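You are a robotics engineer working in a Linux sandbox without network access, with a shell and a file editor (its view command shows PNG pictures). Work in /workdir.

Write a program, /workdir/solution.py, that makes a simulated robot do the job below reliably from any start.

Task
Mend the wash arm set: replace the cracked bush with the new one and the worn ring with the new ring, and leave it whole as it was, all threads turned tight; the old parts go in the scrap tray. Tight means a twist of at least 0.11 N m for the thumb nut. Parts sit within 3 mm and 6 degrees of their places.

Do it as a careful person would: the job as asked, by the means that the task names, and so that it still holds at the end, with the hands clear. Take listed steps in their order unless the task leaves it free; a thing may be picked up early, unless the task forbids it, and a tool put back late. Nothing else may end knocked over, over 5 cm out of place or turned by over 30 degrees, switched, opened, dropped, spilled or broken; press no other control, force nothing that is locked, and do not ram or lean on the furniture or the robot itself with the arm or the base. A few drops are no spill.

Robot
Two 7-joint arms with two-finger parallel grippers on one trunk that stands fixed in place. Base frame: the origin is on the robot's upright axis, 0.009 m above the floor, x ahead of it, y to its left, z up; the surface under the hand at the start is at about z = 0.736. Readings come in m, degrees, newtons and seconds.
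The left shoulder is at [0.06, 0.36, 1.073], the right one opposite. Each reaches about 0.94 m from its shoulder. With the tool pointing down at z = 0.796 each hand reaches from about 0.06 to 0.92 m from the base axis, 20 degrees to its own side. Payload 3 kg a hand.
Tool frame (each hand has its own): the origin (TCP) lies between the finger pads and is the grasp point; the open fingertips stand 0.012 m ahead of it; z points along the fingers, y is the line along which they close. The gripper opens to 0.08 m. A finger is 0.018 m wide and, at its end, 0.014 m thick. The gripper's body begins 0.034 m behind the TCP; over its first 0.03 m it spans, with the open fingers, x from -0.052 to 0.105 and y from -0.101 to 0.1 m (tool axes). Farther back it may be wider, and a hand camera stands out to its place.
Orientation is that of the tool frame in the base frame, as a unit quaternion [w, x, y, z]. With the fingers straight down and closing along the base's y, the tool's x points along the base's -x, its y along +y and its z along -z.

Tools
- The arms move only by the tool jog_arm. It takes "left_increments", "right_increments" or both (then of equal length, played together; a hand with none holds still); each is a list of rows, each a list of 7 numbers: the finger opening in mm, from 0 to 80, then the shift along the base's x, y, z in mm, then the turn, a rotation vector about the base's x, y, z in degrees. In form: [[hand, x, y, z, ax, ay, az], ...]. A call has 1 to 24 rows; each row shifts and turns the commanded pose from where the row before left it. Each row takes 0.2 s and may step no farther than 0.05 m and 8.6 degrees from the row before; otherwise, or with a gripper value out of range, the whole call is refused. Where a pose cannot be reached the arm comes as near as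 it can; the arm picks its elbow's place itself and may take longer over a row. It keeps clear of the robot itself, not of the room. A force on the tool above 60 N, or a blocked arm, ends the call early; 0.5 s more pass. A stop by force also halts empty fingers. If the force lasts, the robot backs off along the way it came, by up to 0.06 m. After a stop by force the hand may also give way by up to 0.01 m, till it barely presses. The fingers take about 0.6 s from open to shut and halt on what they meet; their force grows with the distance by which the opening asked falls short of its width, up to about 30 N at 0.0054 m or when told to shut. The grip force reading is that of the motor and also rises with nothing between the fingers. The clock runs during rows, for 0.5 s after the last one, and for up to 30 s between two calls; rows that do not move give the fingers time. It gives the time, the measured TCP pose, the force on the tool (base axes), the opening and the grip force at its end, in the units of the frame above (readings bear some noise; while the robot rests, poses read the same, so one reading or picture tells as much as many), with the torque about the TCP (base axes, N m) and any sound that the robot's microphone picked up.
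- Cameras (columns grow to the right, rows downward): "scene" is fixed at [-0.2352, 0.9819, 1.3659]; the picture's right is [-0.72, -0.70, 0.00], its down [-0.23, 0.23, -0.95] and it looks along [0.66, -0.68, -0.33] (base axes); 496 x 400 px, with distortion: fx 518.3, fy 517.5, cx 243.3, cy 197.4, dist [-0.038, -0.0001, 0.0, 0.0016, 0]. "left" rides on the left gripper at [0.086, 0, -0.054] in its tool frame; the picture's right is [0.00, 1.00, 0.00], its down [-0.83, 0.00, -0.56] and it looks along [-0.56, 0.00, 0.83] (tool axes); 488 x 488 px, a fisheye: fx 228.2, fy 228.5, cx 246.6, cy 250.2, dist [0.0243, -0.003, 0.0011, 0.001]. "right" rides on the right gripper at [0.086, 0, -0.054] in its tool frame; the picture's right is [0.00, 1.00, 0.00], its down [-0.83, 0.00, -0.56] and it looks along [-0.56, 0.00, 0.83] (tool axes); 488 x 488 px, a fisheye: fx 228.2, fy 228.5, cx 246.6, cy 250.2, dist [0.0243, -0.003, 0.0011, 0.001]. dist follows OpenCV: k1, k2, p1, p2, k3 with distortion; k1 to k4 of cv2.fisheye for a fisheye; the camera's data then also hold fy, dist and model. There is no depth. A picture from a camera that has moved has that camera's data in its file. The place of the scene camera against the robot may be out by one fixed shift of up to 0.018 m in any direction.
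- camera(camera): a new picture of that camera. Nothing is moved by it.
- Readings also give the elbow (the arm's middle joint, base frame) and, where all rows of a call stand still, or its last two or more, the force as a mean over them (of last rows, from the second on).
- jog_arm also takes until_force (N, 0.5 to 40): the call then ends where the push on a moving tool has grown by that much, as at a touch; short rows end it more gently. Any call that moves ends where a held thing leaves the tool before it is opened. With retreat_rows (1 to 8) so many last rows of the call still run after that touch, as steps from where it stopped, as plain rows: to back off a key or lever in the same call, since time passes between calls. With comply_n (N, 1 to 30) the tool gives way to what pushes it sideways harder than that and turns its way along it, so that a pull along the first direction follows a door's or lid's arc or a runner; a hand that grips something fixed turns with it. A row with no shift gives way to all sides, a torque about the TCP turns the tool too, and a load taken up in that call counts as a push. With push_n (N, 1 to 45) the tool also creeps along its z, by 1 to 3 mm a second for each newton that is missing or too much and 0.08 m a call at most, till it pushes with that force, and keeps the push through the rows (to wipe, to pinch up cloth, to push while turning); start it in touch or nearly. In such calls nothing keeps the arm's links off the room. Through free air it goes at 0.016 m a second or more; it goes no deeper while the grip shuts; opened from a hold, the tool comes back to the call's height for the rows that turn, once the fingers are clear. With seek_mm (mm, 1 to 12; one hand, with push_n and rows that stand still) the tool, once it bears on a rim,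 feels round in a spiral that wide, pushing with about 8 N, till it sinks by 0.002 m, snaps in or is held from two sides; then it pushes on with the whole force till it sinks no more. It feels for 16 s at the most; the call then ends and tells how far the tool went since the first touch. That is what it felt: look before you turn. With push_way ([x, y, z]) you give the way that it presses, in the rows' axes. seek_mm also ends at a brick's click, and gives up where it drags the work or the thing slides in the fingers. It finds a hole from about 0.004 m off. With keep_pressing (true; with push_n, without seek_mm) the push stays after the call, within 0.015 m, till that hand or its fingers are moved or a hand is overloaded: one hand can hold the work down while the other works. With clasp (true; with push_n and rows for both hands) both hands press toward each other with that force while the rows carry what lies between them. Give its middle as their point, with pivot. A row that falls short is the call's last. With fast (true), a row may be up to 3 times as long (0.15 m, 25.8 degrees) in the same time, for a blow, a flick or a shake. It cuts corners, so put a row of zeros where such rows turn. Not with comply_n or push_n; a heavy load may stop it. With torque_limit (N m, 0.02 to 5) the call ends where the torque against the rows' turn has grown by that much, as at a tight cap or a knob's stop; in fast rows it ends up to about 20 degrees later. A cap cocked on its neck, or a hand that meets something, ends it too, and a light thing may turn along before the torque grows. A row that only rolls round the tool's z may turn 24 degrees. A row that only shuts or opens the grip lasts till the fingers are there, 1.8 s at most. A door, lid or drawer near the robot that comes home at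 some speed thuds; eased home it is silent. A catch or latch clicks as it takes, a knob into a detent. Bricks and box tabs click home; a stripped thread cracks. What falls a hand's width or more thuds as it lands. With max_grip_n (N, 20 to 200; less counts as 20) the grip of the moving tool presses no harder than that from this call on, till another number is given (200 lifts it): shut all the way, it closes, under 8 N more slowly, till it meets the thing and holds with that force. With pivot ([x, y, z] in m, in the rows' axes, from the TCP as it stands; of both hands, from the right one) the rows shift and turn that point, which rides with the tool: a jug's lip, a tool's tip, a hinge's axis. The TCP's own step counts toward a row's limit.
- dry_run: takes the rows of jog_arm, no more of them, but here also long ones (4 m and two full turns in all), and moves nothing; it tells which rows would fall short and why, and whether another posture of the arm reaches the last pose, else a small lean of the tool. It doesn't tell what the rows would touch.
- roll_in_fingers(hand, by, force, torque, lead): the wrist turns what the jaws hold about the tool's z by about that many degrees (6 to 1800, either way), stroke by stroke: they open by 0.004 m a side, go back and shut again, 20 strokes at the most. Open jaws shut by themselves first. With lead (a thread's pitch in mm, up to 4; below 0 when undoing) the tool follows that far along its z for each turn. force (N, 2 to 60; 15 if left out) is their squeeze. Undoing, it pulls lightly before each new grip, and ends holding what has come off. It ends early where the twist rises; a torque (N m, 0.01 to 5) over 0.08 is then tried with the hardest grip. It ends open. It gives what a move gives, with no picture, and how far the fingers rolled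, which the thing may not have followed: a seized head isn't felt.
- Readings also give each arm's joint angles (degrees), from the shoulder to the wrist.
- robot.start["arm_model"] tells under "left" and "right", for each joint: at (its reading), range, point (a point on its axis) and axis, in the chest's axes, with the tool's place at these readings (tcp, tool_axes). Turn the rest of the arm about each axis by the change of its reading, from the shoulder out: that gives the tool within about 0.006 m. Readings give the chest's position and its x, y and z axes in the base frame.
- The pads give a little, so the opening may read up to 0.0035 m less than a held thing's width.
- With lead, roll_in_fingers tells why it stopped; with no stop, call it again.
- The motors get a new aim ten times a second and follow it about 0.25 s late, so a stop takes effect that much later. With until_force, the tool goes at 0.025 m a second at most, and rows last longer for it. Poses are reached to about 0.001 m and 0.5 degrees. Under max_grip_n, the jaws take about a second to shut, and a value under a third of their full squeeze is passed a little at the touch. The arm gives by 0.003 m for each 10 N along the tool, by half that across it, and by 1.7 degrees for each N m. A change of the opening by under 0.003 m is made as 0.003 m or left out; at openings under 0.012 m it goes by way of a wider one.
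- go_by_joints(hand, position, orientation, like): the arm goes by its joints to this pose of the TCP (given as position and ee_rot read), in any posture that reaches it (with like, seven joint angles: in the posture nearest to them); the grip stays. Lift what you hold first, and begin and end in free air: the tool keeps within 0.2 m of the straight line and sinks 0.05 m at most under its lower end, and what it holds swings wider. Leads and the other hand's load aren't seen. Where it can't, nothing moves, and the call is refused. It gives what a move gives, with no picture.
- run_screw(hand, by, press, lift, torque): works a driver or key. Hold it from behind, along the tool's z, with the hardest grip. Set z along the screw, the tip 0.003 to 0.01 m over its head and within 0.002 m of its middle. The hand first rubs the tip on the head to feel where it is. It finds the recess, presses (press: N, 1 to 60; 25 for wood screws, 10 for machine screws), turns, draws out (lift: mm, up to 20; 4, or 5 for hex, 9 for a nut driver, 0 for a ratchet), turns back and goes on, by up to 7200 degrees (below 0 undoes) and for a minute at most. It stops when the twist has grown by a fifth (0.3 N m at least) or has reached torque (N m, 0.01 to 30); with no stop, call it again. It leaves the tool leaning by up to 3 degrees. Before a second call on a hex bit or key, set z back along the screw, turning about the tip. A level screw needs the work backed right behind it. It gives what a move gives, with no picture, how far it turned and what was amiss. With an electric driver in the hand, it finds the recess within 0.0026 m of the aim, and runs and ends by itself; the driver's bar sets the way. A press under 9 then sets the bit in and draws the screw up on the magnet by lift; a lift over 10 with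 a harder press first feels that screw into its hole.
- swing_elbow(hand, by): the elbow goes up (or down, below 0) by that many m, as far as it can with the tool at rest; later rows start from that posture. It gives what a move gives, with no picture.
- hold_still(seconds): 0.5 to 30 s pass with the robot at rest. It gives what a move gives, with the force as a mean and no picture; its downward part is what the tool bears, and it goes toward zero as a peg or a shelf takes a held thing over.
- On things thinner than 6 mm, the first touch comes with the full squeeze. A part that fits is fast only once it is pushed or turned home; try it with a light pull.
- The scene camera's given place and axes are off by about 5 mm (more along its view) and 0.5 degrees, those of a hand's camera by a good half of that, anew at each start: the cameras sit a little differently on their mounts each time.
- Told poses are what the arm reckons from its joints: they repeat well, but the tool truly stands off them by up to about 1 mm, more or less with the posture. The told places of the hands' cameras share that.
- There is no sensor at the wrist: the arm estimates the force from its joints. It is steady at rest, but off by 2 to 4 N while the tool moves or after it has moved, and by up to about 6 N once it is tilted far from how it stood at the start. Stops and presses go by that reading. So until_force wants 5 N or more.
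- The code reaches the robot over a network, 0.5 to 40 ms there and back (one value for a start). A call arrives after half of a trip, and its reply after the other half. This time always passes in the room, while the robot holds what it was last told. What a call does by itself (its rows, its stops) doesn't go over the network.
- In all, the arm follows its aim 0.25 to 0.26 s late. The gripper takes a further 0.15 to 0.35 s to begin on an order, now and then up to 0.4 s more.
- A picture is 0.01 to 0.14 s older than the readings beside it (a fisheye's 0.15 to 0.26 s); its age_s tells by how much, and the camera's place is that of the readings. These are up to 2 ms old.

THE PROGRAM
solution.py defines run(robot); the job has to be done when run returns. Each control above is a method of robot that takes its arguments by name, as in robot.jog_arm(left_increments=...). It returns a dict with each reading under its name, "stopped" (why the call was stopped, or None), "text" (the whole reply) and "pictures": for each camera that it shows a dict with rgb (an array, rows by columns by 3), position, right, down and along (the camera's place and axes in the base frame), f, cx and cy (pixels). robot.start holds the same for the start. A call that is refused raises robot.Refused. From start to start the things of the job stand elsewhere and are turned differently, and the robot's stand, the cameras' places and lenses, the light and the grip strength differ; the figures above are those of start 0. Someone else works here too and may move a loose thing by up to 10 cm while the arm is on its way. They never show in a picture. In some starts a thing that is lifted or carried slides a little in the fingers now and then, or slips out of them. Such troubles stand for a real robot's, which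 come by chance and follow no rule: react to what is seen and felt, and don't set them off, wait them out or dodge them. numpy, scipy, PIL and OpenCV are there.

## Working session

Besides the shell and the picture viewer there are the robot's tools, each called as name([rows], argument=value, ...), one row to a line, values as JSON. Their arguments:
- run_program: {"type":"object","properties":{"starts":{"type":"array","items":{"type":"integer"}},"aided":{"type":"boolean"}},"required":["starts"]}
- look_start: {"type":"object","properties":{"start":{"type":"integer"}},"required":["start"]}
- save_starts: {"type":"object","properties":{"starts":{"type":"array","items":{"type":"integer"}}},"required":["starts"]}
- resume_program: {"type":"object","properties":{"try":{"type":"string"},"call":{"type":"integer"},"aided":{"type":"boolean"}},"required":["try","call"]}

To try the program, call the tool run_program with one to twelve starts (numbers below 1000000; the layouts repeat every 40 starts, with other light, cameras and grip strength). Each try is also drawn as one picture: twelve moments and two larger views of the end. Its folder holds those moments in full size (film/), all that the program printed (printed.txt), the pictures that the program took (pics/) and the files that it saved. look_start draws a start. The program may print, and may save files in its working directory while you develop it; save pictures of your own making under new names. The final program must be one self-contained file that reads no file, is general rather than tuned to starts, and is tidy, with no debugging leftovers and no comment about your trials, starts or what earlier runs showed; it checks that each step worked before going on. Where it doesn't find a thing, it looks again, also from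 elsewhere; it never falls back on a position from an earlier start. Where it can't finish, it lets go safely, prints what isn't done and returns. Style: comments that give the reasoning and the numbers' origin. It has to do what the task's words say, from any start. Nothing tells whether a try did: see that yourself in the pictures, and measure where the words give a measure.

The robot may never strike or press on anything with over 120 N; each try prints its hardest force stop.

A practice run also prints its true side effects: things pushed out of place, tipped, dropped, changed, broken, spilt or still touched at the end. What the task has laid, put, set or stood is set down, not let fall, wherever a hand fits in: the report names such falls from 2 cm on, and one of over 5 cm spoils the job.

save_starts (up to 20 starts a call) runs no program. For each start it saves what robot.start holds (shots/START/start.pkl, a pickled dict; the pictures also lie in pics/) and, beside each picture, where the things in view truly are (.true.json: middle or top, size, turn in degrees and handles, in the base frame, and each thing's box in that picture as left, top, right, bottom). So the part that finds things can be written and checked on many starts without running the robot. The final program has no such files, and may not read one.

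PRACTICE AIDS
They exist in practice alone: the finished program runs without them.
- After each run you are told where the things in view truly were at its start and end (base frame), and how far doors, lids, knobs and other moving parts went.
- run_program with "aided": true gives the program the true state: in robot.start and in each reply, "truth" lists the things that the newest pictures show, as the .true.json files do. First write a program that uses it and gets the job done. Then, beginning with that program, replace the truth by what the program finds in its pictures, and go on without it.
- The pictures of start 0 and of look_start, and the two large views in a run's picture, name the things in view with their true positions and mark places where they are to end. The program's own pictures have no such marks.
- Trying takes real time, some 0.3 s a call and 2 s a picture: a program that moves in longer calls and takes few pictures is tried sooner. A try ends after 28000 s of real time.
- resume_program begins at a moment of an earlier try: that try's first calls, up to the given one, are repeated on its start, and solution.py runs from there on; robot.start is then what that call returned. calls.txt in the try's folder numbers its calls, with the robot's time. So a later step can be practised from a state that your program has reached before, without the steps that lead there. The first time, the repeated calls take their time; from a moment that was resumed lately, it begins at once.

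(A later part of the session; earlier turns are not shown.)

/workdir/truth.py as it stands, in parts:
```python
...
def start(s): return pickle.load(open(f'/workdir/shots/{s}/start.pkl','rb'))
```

View /workdir/pics/m0.png

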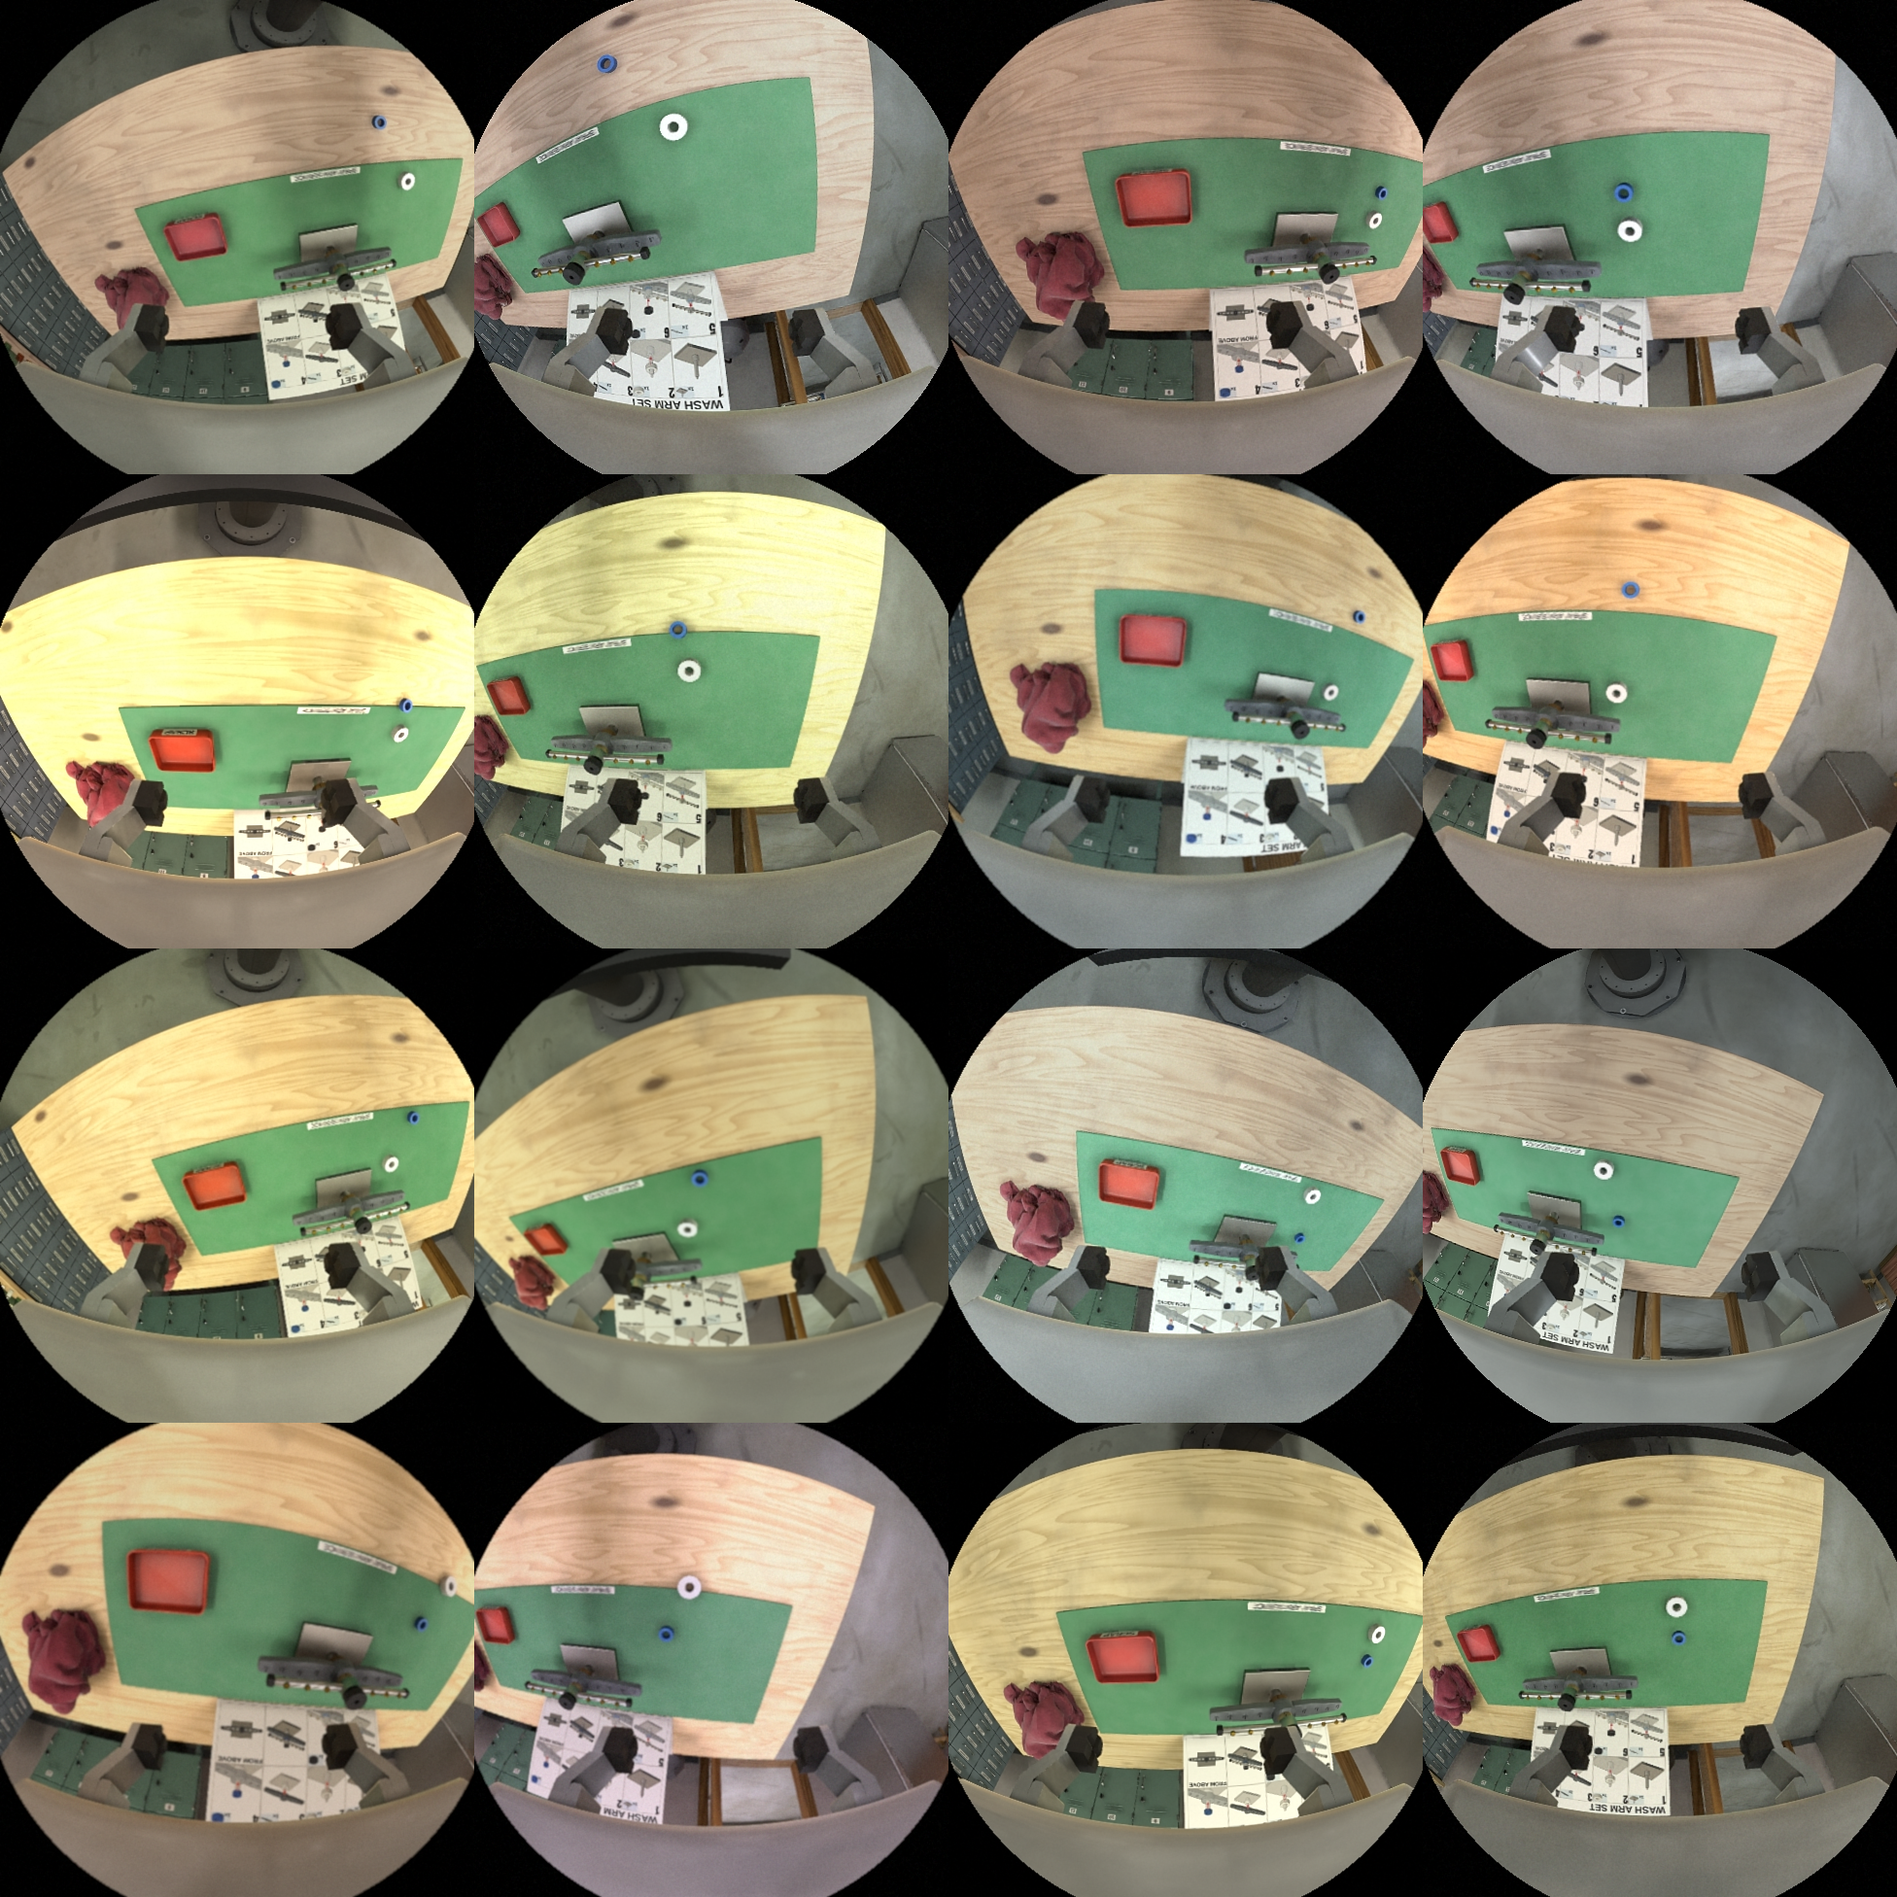

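```bash
cd /workdir; mkdir -p dev; cat > dev/base.py <<'E'
import numpy as np, pickle, time
from scipy.spatial.transform import Rotation as Rot
def quat_R(q): return Rot.from_quat([q[1],q[2],q[3],q[0]])
DOWN=Rot.from_matrix(np.diag([-1.,1,-1]))
def down(yaw,pitch=0,roll=0):
    return Rot.from_euler('z',yaw,degrees=True)*Rot.from_euler('y',-pitch,degrees=True)*Rot.from_euler('x',roll,degrees=True)*DOWN
class Arm:
    def __init__(s,robot,side):
        s.robot=robot;s.side=side;s.take(robot.start);s.grip=80 if s.opening>0.075 else 0
    def take(s,r):
        s.r=r;k=s.side
        s.p=np.array(r[k+'_position']);s.R=quat_R(r[k+'_ee_rot']);s.F=np.array(r[k+'_contact_force']);s.M=np.array(r[k+'_moment']);s.opening=r[k+'_opening']
        return r
    def say(s,tag=''):
        r=s.r;k=s.side
        print(tag,'t',r['time'],'p',r[k+'_position'],'rot',np.round((s.R*DOWN.inv()).as_euler('ZYX',degrees=True),1),'F',r[k+'_contact_force'],'M',r[k+'_moment'],'op',r[k+'_opening'],r[k+'_grip_force'],'J',r[k+'_joint angles'],'stop',r['stopped'],{a:b for a,b in r.items() if not a.startswith(('left_','right_','chest')) and a not in('text','pictures','truth','time','stopped','arm_model')})
    def jog(s,rows,**kw):
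        return s.take(s.robot.jog_arm(**{s.side+'_increments':[[float(v) for v in r] for r in rows]},**kw))
    def go(s,p=None,R=None,grip=None,step=0.04,turn=8,still=0,**kw):
        p=s.p if p is None else np.array(p,float); R=s.R if R is None else R
        if grip is not None: s.grip=grip
        d=p-s.p; w=(R*s.R.inv()).as_rotvec(degrees=True)
        n=max(1,int(np.ceil(np.linalg.norm(d)/step)),int(np.ceil(np.linalg.norm(w)/turn)))
        rows=[[s.grip,*(d*1000/n),*(w/n)]]*n+[[s.grip,0,0,0,0,0,0]]*still
        for i in range(0,len(rows),24):
            r=s.jog(rows[i:i+24],**kw)
            if r['stopped']: break
        return r
    def pic(s,name=None,cam=None):
        r=s.robot.camera(camera=cam or s.side)
        if name: pickle.dump(r,open(name+'.pkl','wb'))
        return r
def things(r):
    return {t['name']:t for t in r['truth'] if 'centre' in t}
E
cat > dev/e1.py <<'E'
def run(robot):
    print(type(robot.start['truth']), str(robot.start['truth'])[:300])
    T=things(robot.start)
    c=np.array(T['thumb nut']['centre']); yaw=T['grey wash arm']['yaw']+90
    L=Arm(robot,'left')
    f=np.array([np.cos(np.radians(yaw)),np.sin(np.radians(yaw)),0]); l=np.array([-f[1],f[0],0]); z=np.array([0,0,1.])
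    Rr=Arm(robot,'right')
    r=Rr.go([0.45,-0.4,1.1]); print(r['text']); print(r.keys(), r['pictures'].keys())
    for i,(p,R) in enumerate([
        (c+0.12*z+0.02*f,down(yaw)),
        (c+0.12*z+0.05*f,down(yaw,20)),
        (c+0.14*z+0.08*f,down(yaw,40)),
        (c+0.10*z+0.10*f+0.08*l,down(yaw,30)),
        (c+0.10*z+0.10*f-0.08*l,down(yaw,30)),
        (c+0.05*z,down(yaw)),
        (c+0.05*z-0.08*f,down(yaw)),
        (c-0.03*z-0.09*f,down(yaw,25)),
        (c-0.06*z-0.06*f,down(yaw,40)),
        (c+0.05*z-0.08*f,down(yaw)),
        (c+0.10*z-0.0*f,down(yaw-90)),
        (c+0.05*z-0.0*f,down(yaw-90)),
        ]):
        L.go(p,R); L.say(i); L.pic(f'v{i}')
    L.pic('s','scene')
E
cat dev/base.py dev/e1.py > solution.py
```

```text
(no output)
```

run_program(starts=[0], aided=true)

```text
start 0: the program ran to its end; ended at 22 s after 26 calls; force stops 0; side effects: none; picture: runs/003_start0/film.png
truly, at the start (base frame, m): new bush middle [0.572, 0.203, 0.75], turned 152.0 degrees; grey wash arm middle [0.771, 0.03, 0.812], turned -78.0 degrees; new ring middle [0.453, 0.095, 0.743], turned 96.0 degrees; steel rinse arm middle [0.771, 0.03, 0.851], turned -78.0 degrees; thumb nut middle [0.771, 0.03, 0.872], turned -78.0 degrees; cracked bush middle [0.771, 0.03, 0.79], turned -78.0 degrees; worn ring middle [0.771, 0.03, 0.833], turned -78.0 degrees; scrap tray top [0.734, -0.295, 0.746], turned -78.0 degrees; service stand middle [0.771, 0.03, 0.809], turned -78.0 degrees; green kit board middle [0.742, 0.024, 0.739], turned -78.0 degrees; scrap tray middle [0.734, -0.295, 0.757], turned -78.0 degrees
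truly, at the end (base frame, m): new bush middle [0.572, 0.203, 0.75], turned 152.0 degrees; grey wash arm middle [0.771, 0.03, 0.812], turned -78.0 degrees; new ring middle [0.453, 0.095, 0.743], turned 96.0 degrees; steel rinse arm middle [0.771, 0.03, 0.851], turned -78.0 degrees; thumb nut middle [0.771, 0.03, 0.872], turned -78.0 degrees; cracked bush middle [0.771, 0.03, 0.79], turned -78.0 degrees; worn ring middle [0.771, 0.03, 0.833], turned -78.0 degrees; scrap tray top [0.734, -0.295, 0.746], turned -78.0 degrees; service stand middle [0.771, 0.03, 0.809], turned -78.0 degrees; green kit board middle [0.742, 0.024, 0.739], turned -78.0 degrees; wash arm leaflet middle [1.01, 0.082, 0.869], turned -78.0 degrees; scrap tray middle [0.734, -0.295, 0.757], turned -78.0 degrees
 7.2 p [0.8496, 0.0471, 1.0121] rot [ 12.1 -40.2  -0.3] F [-0.7, -1.5, -0.8] M [0.16, 0.02, 0.16] op 0.0799 0.0 J [34.1, 47.2, -15.3, 69.7, -23.2, 33.7, 54.7] stop None {"left joints allow a turn about the tool's z of": [280.0, -90.0]}
3 t 8.5 p [0.8516, 0.1291, 0.9712] rot [ 11.6 -30.    0.4] F [-0.6, 0.1, -0.7] M [0.12, 0.13, 0.03] op 0.0799 0.1 J [23.9, 45.4, -8.4, 74.7, -16.1, 35.5, 42.2] stop None {"left joints allow a turn about the tool's z of": [270.0, -100.0]}
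4 t 10.1 p [0.8737, 0.0217, 0.9719] rot [ 12.  -30.    0.1] F [0.6, -1.4, 1.5] M [0.25, 0.36, -0.06] op 0.0799 0.0 J [27.6, 73.7, -7.7, 23.3, -12.8, 60.0, 43.1] stop None {'left hand out of reach, approached as far as the arm can': 'row 4 (row 4: the arm is stretched; short by 0.019 m and 0.0 degrees)', "left joints allow a turn about the tool's z of": [250.0, -80.0]}
5 t 11.8 p [0.771, 0.0297, 0.9227] rot [12.   0.  -0.3] F [0.0, -0.2, 0.8] M [0.16, 0.11, 0.06] op 0.0799 0.0 J [26.0, 55.2, -2.2, 55.2, 2.2, 69.5, 36.0] stop None {"left joints allow a turn about the tool's z of": [260.0, -90.0]}
6 t 12.7 p [0.6936, 0.0147, 0.9215] rot [12.2 -0.2  0.3] F [0.8, -0.2, 0.0] M [0.15, 0.03, -0.14] op 0.0799 0.1 J [30.3, 39.5, -2.1, 82.8, 1.2, 57.7, 40.2] stop None {"left joints allow a turn about the tool's z of": [270.0, -90.0]}
7 t 14.0 p [0.6826, 0.0109, 0.8426] rot [ 12.2 -24.9  -0.2] F [-0.6, -0.6, 1.1] M [0.12, 0.1, 0.16] op 0.0799 0.0 J [46.3, 41.4, -17.6, 101.7, -17.2, 21.6, 61.9] stop None {"left joints allow a turn about the tool's z of": [300.0, -100.0]}
8 t 15.7 p [0.7123, 0.0176, 0.8114] rot [ 12.  -40.    0.1] F [-1.0, -1.0, 0.6] M [-0.05, 0.01, 0.03] op 0.0799 0.0 J [59.8, 54.1, -36.1, 99.3, -24.8, 8.3, 79.0] stop None {"left joints allow a turn about the tool's z of": [310.0, -100.0]}
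9 t 17.2 p [0.6922, 0.0138, 0.9217] rot [11.5 -0.2 -0.1] F [-0.1, -1.2, 0.2] M [0.1, 0.08, 0.09] op 0.0799 0.0 J [28.8, 39.3, -0.1, 83.2, 0.1, 57.2, 40.2] stop None {"left joints allow a turn about the tool's z of": [270.0, -90.0]}
10 t 20.9 p [0.772, 0.0288, 0.973] rot [-77.9   0.2  -0.1] F [0.4, 1.4, 1.2] M [-0.1, 0.13, -0.23] op 0.0799 0.0 J [18.5, 55.2, 13.3, 48.7, -11.3, 77.2, -49.1] stop None {"left joints allow a turn about the tool's z of": [170.0, -180.0]}
11 t 21.8 p [0.7713, 0.0297, 0.9224] rot [-77.9   0.2   0.4] F [-1.1, 0.5, 0.5] M [0.07, -0.07, 0.04] op 0.0799 0.1 J [18.0, 56.0, 12.9, 54.9, -11.8, 69.9, -48.5] stop None {"left joints allow a turn about the tool's z of": [170.0, -180.0]}
```

```bash
cd /workdir; ls runs/003_start0 runs/003_start0/pics; head -c 3500 runs/003_start0/printed.txt; cat runs/003_start0/calls.txt | cut -c1-200
cat > dev/mont.py <<'E'
import sys,pickle,numpy as np,cv2
from PIL import Image
def load(f):
    if f.endswith('.pkl'):
        r=pickle.load(open(f,'rb')); return list(r['pictures'].values())[0]['rgb']
    return np.array(Image.open(f).convert('RGB'))
def mont(ims,out,cols=3,scale=1,labels=None):
    h=max(i.shape[0] for i in ims);w=max(i.shape[1] for i in ims)
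    h=int(h*scale);w=int(w*scale)
    rows=-(-len(ims)//cols)
    M=np.zeros((rows*h,cols*w,3),np.uint8)
    for k,i in enumerate(ims):
        i=cv2.resize(np.ascontiguousarray(i),(int(i.shape[1]*scale),int(i.shape[0]*scale)),interpolation=cv2.INTER_CUBIC if scale>=1 else cv2.INTER_AREA)
        if labels: cv2.putText(i,str(labels[k]),(3,14),0,0.45,(255,255,0),1)
        M[k//cols*h:k//cols*h+i.shape[0],k%cols*w:k%cols*w+i.shape[1]]=i
    Image.fromarray(M).save(out)
if __name__=='__main__':
    out,cols,scale=sys.argv[1],int(sys.argv[2]),float(sys.argv[3])
    mont([load(f)[::-1,::-1] if 'scene' not in f and 'film' not in f else load(f) for f in sys.argv[4:]],out,cols,scale,[f.split('/')[-1] for f in sys.argv[4:]])
E
cd runs/003_start0; python3 ../../dev/mont.py /workdir/pics/a.png 3 1.3 v{0,1,2,3,4,5}.pkl;  python3 ../../dev/mont.py /workdir/pics/b.png 2 1.9 v{6,7,8,11}.pkl
```

```text
runs/003_start0:
calls.txt
film
film.png
pics
printed.txt
s.pkl
solution.py
v0.pkl
v1.pkl
v10.pkl
v11.pkl
v2.pkl
v3.pkl
v4.pkl
v5.pkl
v6.pkl
v7.pkl
v8.pkl
v9.pkl

runs/003_start0/pics:
000_left.json
000_left.png
000_right.json
000_right.png
000_scene.json
000_scene.png
003_left.json
003_left.png
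006_left.json
006_left.png
008_left.json
008_left.png
010_left.json
010_left.png
012_left.json
012_left.png
015_left.json
015_left.png
017_left.json
017_left.png
019_left.json
019_left.png
021_left.json
021_left.png
024_left.json
024_left.png
026_left.json
026_left.png
028_left.json
028_left.png
029_scene.json
029_scene.png
<class 'list'> [{'name': 'new bush', 'centre': [0.572, 0.203, 0.75], 'size': [0.042, 0.042, 0.016], 'yaw': 152.0, 'tilt': 0, 'foot_top_z': [0.742, 0.758]}, {'name': 'grey wash arm', 'centre': [0.771, 0.03, 0.812], 'size': [0.3, 0.05, 0.028], 'yaw': -78.0, 'tilt': 0, 'foot_top_z': [0.798, 0.826]}, {'name': 'new rin
time: 2.5
left_position: [0.6321, 0.2632, 1.0589]
left_ee_rot: [0.0, 0.001, 1.0, 0.001]
left_contact_force: [-0.5, -0.4, -0.4]
left_moment: [0.21, 0.01, -0.02]
left_opening: 0.0799
left_grip_force: 0.0
left_joint angles: [5.6, 6.2, 4.1, 112.5, -0.6, 61.3, 9.9]
left_elbow: [0.1751, 0.343, 1.3781]
right_position: [0.4508, -0.3994, 1.1002]
right_ee_rot: [0.0, 0.0, 1.0, -0.001]
right_contact_force: [3.4, -0.2, 0.1]
right_moment: [0.23, 0.36, 0.32]
right_opening: 0.0799
right_grip_force: 0.1
right_joint angles: [3.4, -29.0, -8.2, 142.9, -4.4, 65.8, -1.9]
right_elbow: [-0.0211, -0.377, 1.3891]
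right joints allow a turn about the tool's z of: [180.0, -260.0]
chest position: [0.0001, 0.0001, 1.0728]
chest axes: [[1.0, 0.0, 0.0], [0.0, 1.0, 0.0], [0.0, 0.0, 1.0]]
dict_keys(['stopped', 'text', 'time', 'left_position', 'left_ee_rot', 'left_contact_force', 'left_moment', 'left_opening', 'left_grip_force', 'left_joint angles', 'left_elbow', 'right_position', 'right_ee_rot', 'right_contact_force', 'right_moment', 'right_opening', 'right_grip_force', 'right_joint angles', 'right_elbow', "right joints allow a turn about the tool's z of", 'chest position', 'chest axes', 'truth', 'pictures']) dict_keys([])
0 t 4.8 p [0.7888, 0.0358, 0.9925] rot [11.8 -0.3 -0.3] F [-1.8, 0.4, -1.1] M [-0.14, -0.07, -0.1] op 0.0799 0.2 J [22.8, 65.8, 4.4, 25.9, -4.0, 87.9, 36.5] stop None {"left joints allow a turn about the tool's z of": [0.0, 0.0]}
1 t 6.1 p [0.8219, 0.0389, 0.9913] rot [ 12.2 -19.5   0.1] F [0.2, -1.4, 0.3] M [0.16, -0.01, -0.04] op 0.0799 0.1 J [27.4, 50.7, -4.2, 58.0, -10.3, 56.2, 42.0] stop None {"left joints allow a turn about the tool's z of": [260.0, -90.0]}
2 t 7.2 p [0.8496, 0.0471, 1.0121] rot [ 12.1 -40.2  -0.3] F [-0.7, -1.5, -0.8] M [0.16, 0.02, 0.16] op 0.0799 0.0 J [34.1, 47.2, -15.3, 69.7, -23.2, 33.7, 54.7] stop None {"left joints allow a turn about the tool's z of": [280.0, -90.0]}
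3 t 8.5 p [0.8516, 0.1291, 0.9712] rot [ 11.6 -30.    0.4] F [-0.6, 0.1, -0.7] M [0.12, 0.13, 0.03] op 0.0799 0.1 J [23.9, 45.4, -8.4, 74.7, -16.1, 35.5, 42.2] stop None {"left joints allow a turn about the tool's z of": [270.0, -100.0]}
4 t 10.1 p [0.8737, 0.0217, 0.9719] rot [ 12.  -30.    0.1] F [0.6, -1.4, 1.5] M [0.25, 0.36, -0.06] op 0.0799 0.0 J [27.6, 73.7, -7.7, 23.3, -12.8, 60.0, 43.1] stop None {'left hand out of reach, approached as far as the arm can': 'row 4 (row 4: the arm is stretched; short by 0.019 m and 0.0 degrees)', "left joints allow a turn about the tool's z of": [250.0, -80.0]}
5 t 11.8 p [0.771, 0.0297, 0.9227] rot [12.   0.  -0.3] F [0.0, -0.2, 0.8] M [0.16, 0.11, 0.06] op 0.0799 0.0 J [26.0, 55.2, -2.2, 55.2, 2.2, 69.5, 36.0] stop None {"left joints allow a turn about the tool's z of": [260.0, -90.0]}
6 t 12.7 p [0.6936, 0.0147, 0.9215] rot [12.2 -0.2  0.3] F [0.8, -0.2, 0.0] M [0.15, 0.03, -0.14] op 0.0799 0.1 J [30.3, 39.5, -2.1, 82.8, 1.2, 57.7, 40.2] stop None {"left joints allow a turn about the tool's z of": [270.0, -90.0]}
7 t 14.0 p [0.6826, 0.0109, 0.8426] rot [ 12.2 -24.9  -0.2] F [-0.6, -0.6, 1.1] M [0.12, 0.1, 0.16] op 0.0799 0.0 J [46.3, 41.4, -17.6, 101.7, -17.2, 21.6, 61.9] stop None {"left joints allow a tu1 2.5 s jog_arm
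2 4.8 s jog_arm
3 4.8 s camera
4 6.1 s jog_arm
5 6.1 s camera
6 7.2 s jog_arm
7 7.2 s camera
8 8.5 s jog_arm
9 8.5 s camera
10 10.1 s jog_arm
11 10.1 s camera
12 11.8 s jog_arm
13 11.8 s camera
14 12.7 s jog_arm
15 12.7 s camera
16 14.0 s jog_arm
17 14.0 s camera
18 15.7 s jog_arm
19 15.7 s camera
20 17.2 s jog_arm
21 17.2 s camera
22 20.9 s jog_arm
23 20.9 s camera
24 21.8 s jog_arm
25 21.8 s camera
26 21.8 s camera
```

View /workdir/pics/a.png

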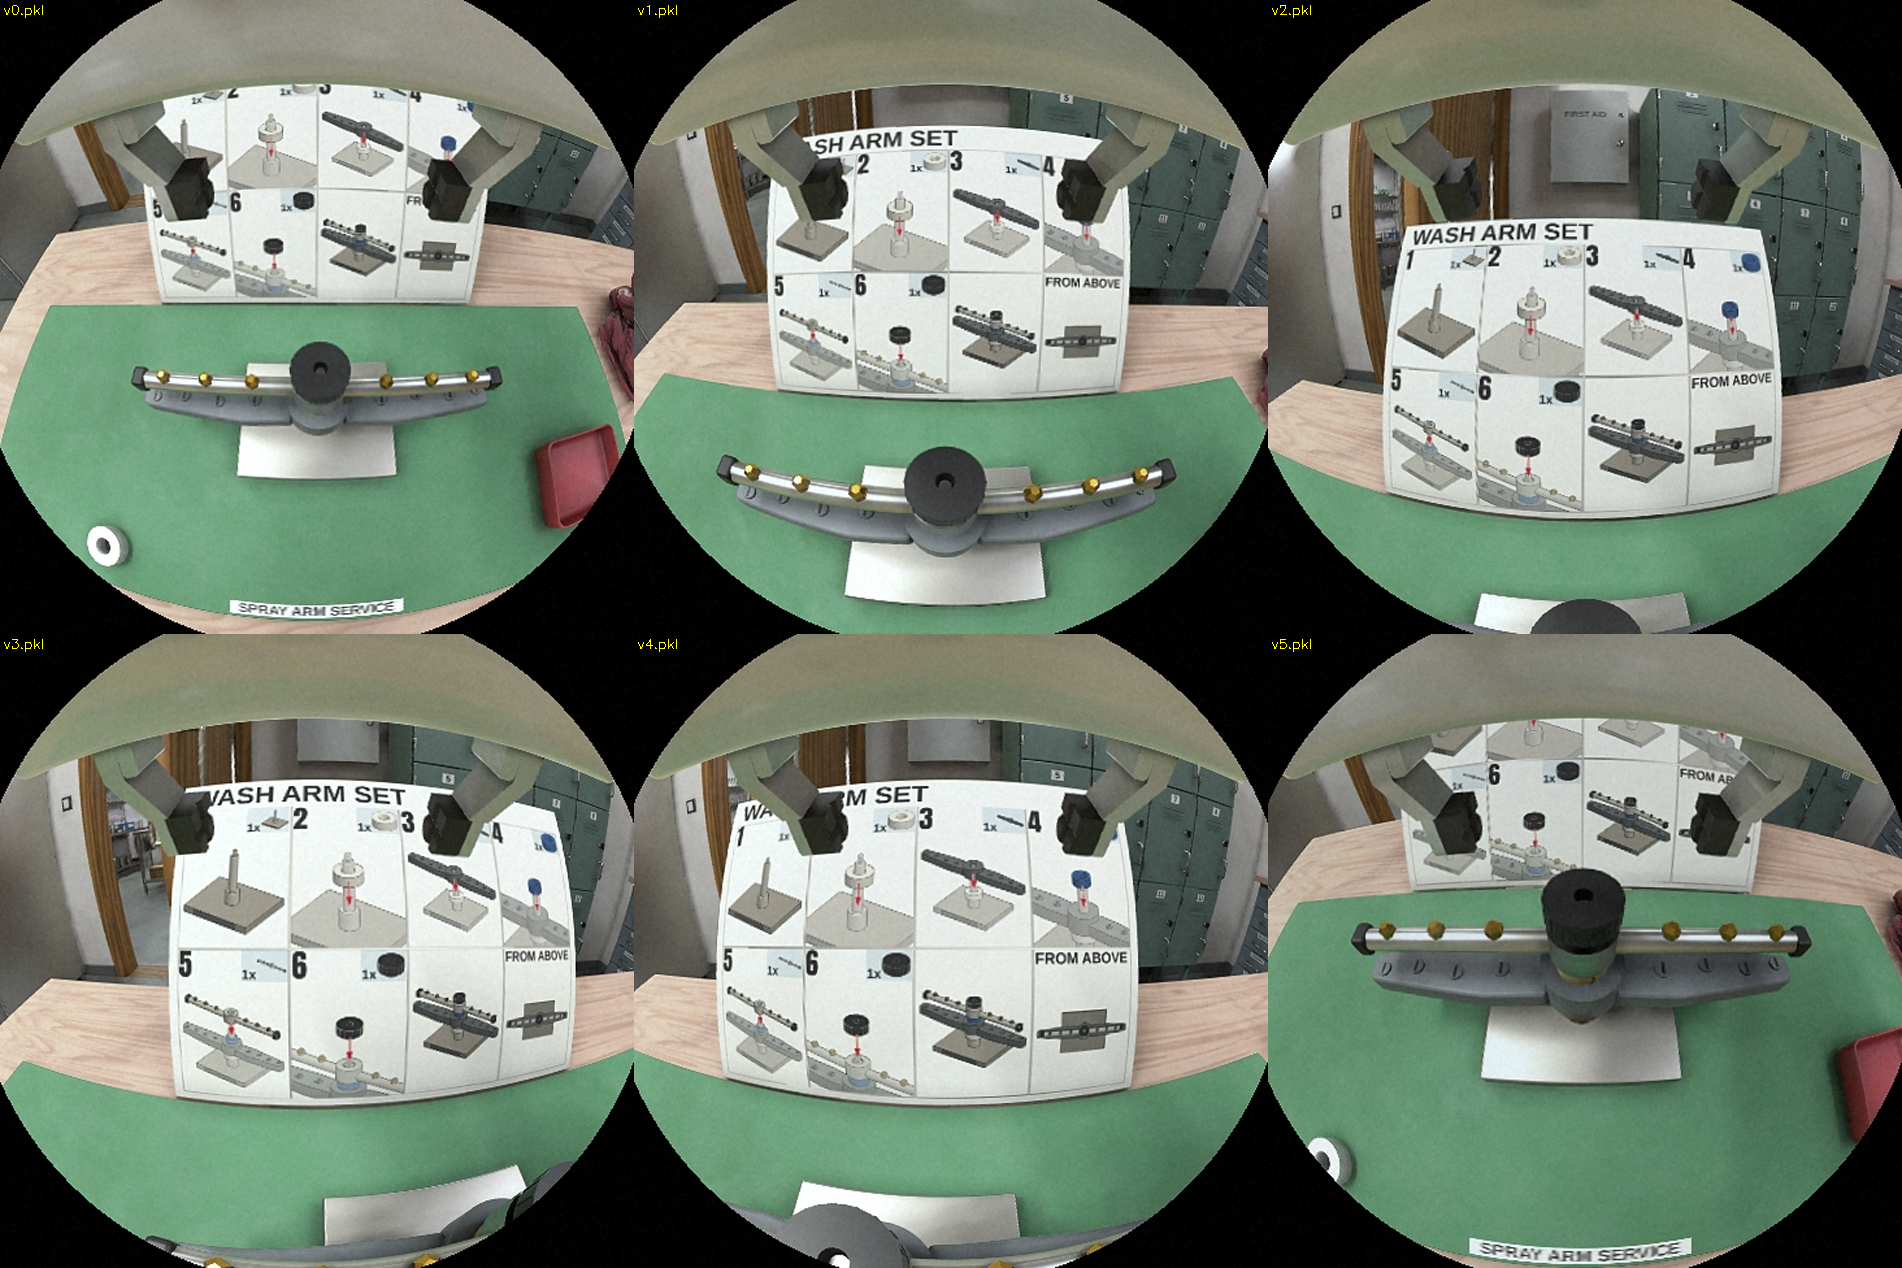

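View /workdir/pics/b.png

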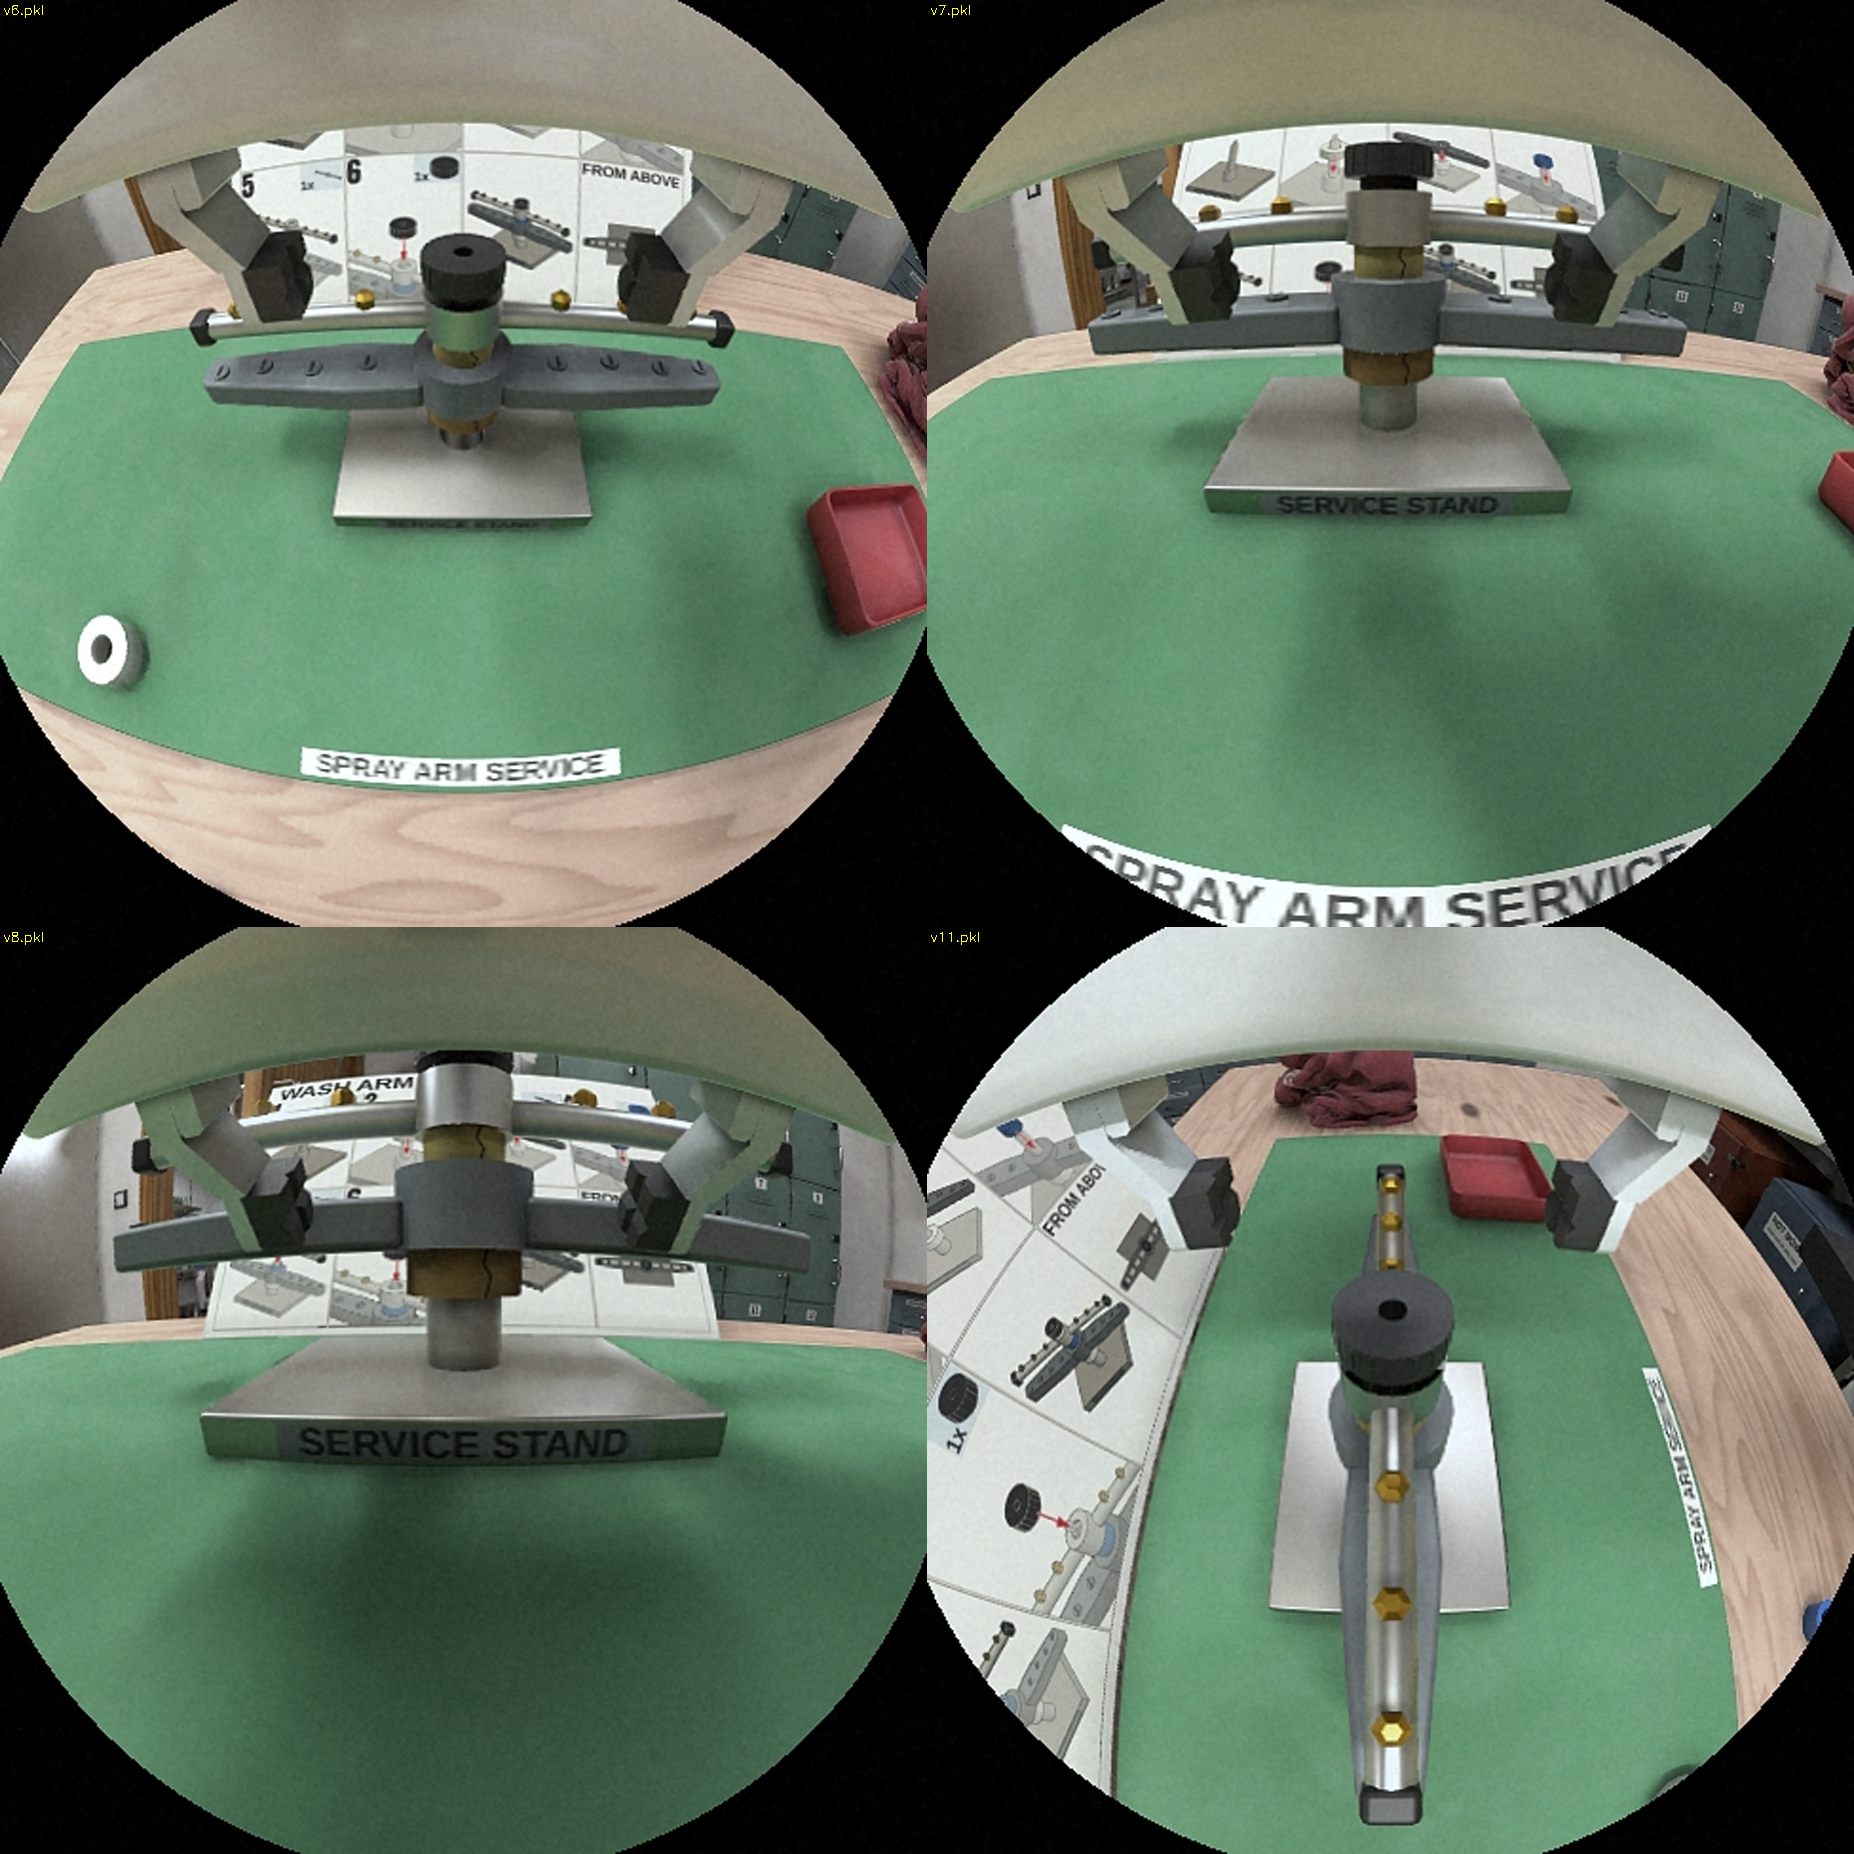

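View /workdir/runs/003_start0/film.png

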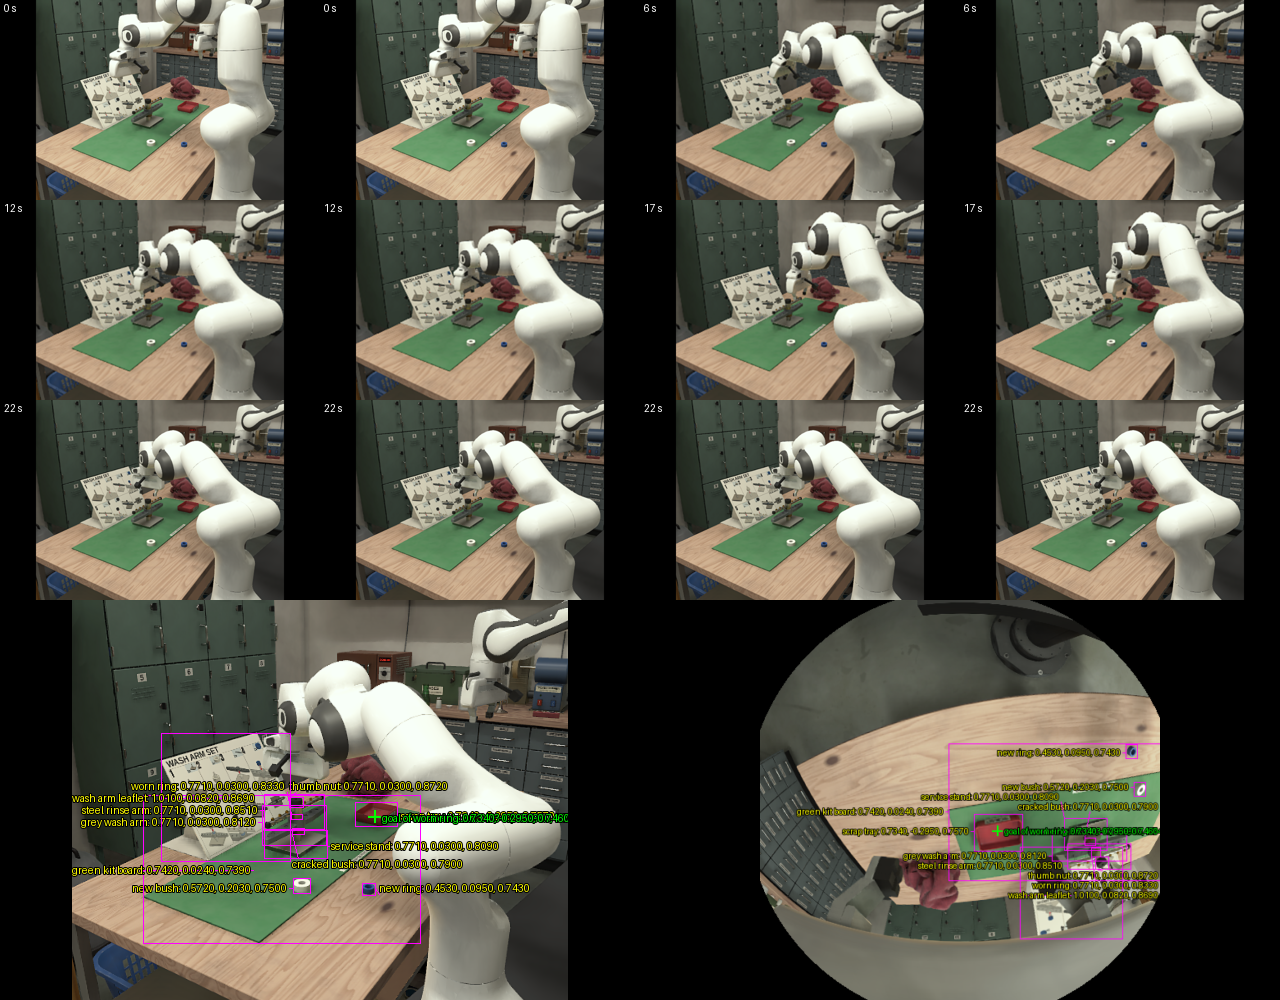

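```bash
cd /workdir; cat > dev/e2.py <<'E'
def run(robot):
    L=Arm(robot,'left');Rr=Arm(robot,'right')
    Rr.go([0.5,-0.25,1.05]); Rr.go([0.5,-0.13,1.06],down(90,55)); Rr.say('R')
    L.go([0.5,0.05,0.98],down(0)); L.say('L')
    Rr.pic('g0');Rr.pic('s0','scene')
    for i,y in enumerate([-45,-90,-135,-180]):
        L.go([0.5,0.05,0.98],down(y)); L.say('L'); Rr.pic(f'g{i+1}')
    L.go([0.5,0.05,0.98],down(-90));L.go([0.5,0.05,0.98],down(0));L.go([0.5,0.05,0.98],down(70)); Rr.pic('g5')
    L.go([0.5,0.03,1.03],down(0)); Rr.pic('g6')
    L.go([0.5,0.0,1.0],down(70)); Rr.pic('g7')
    L.go([0.5,0.0,1.0],down(70),grip=0,still=5); Rr.pic('g8'); L.pic('f0');L.say()
    for g in (20,30,36,42,50,80):
        L.go(grip=g,still=5); L.pic(f'f{g}'); L.say()
E
cat dev/base.py dev/e2.py > solution.py
```

```text
(no output)
```

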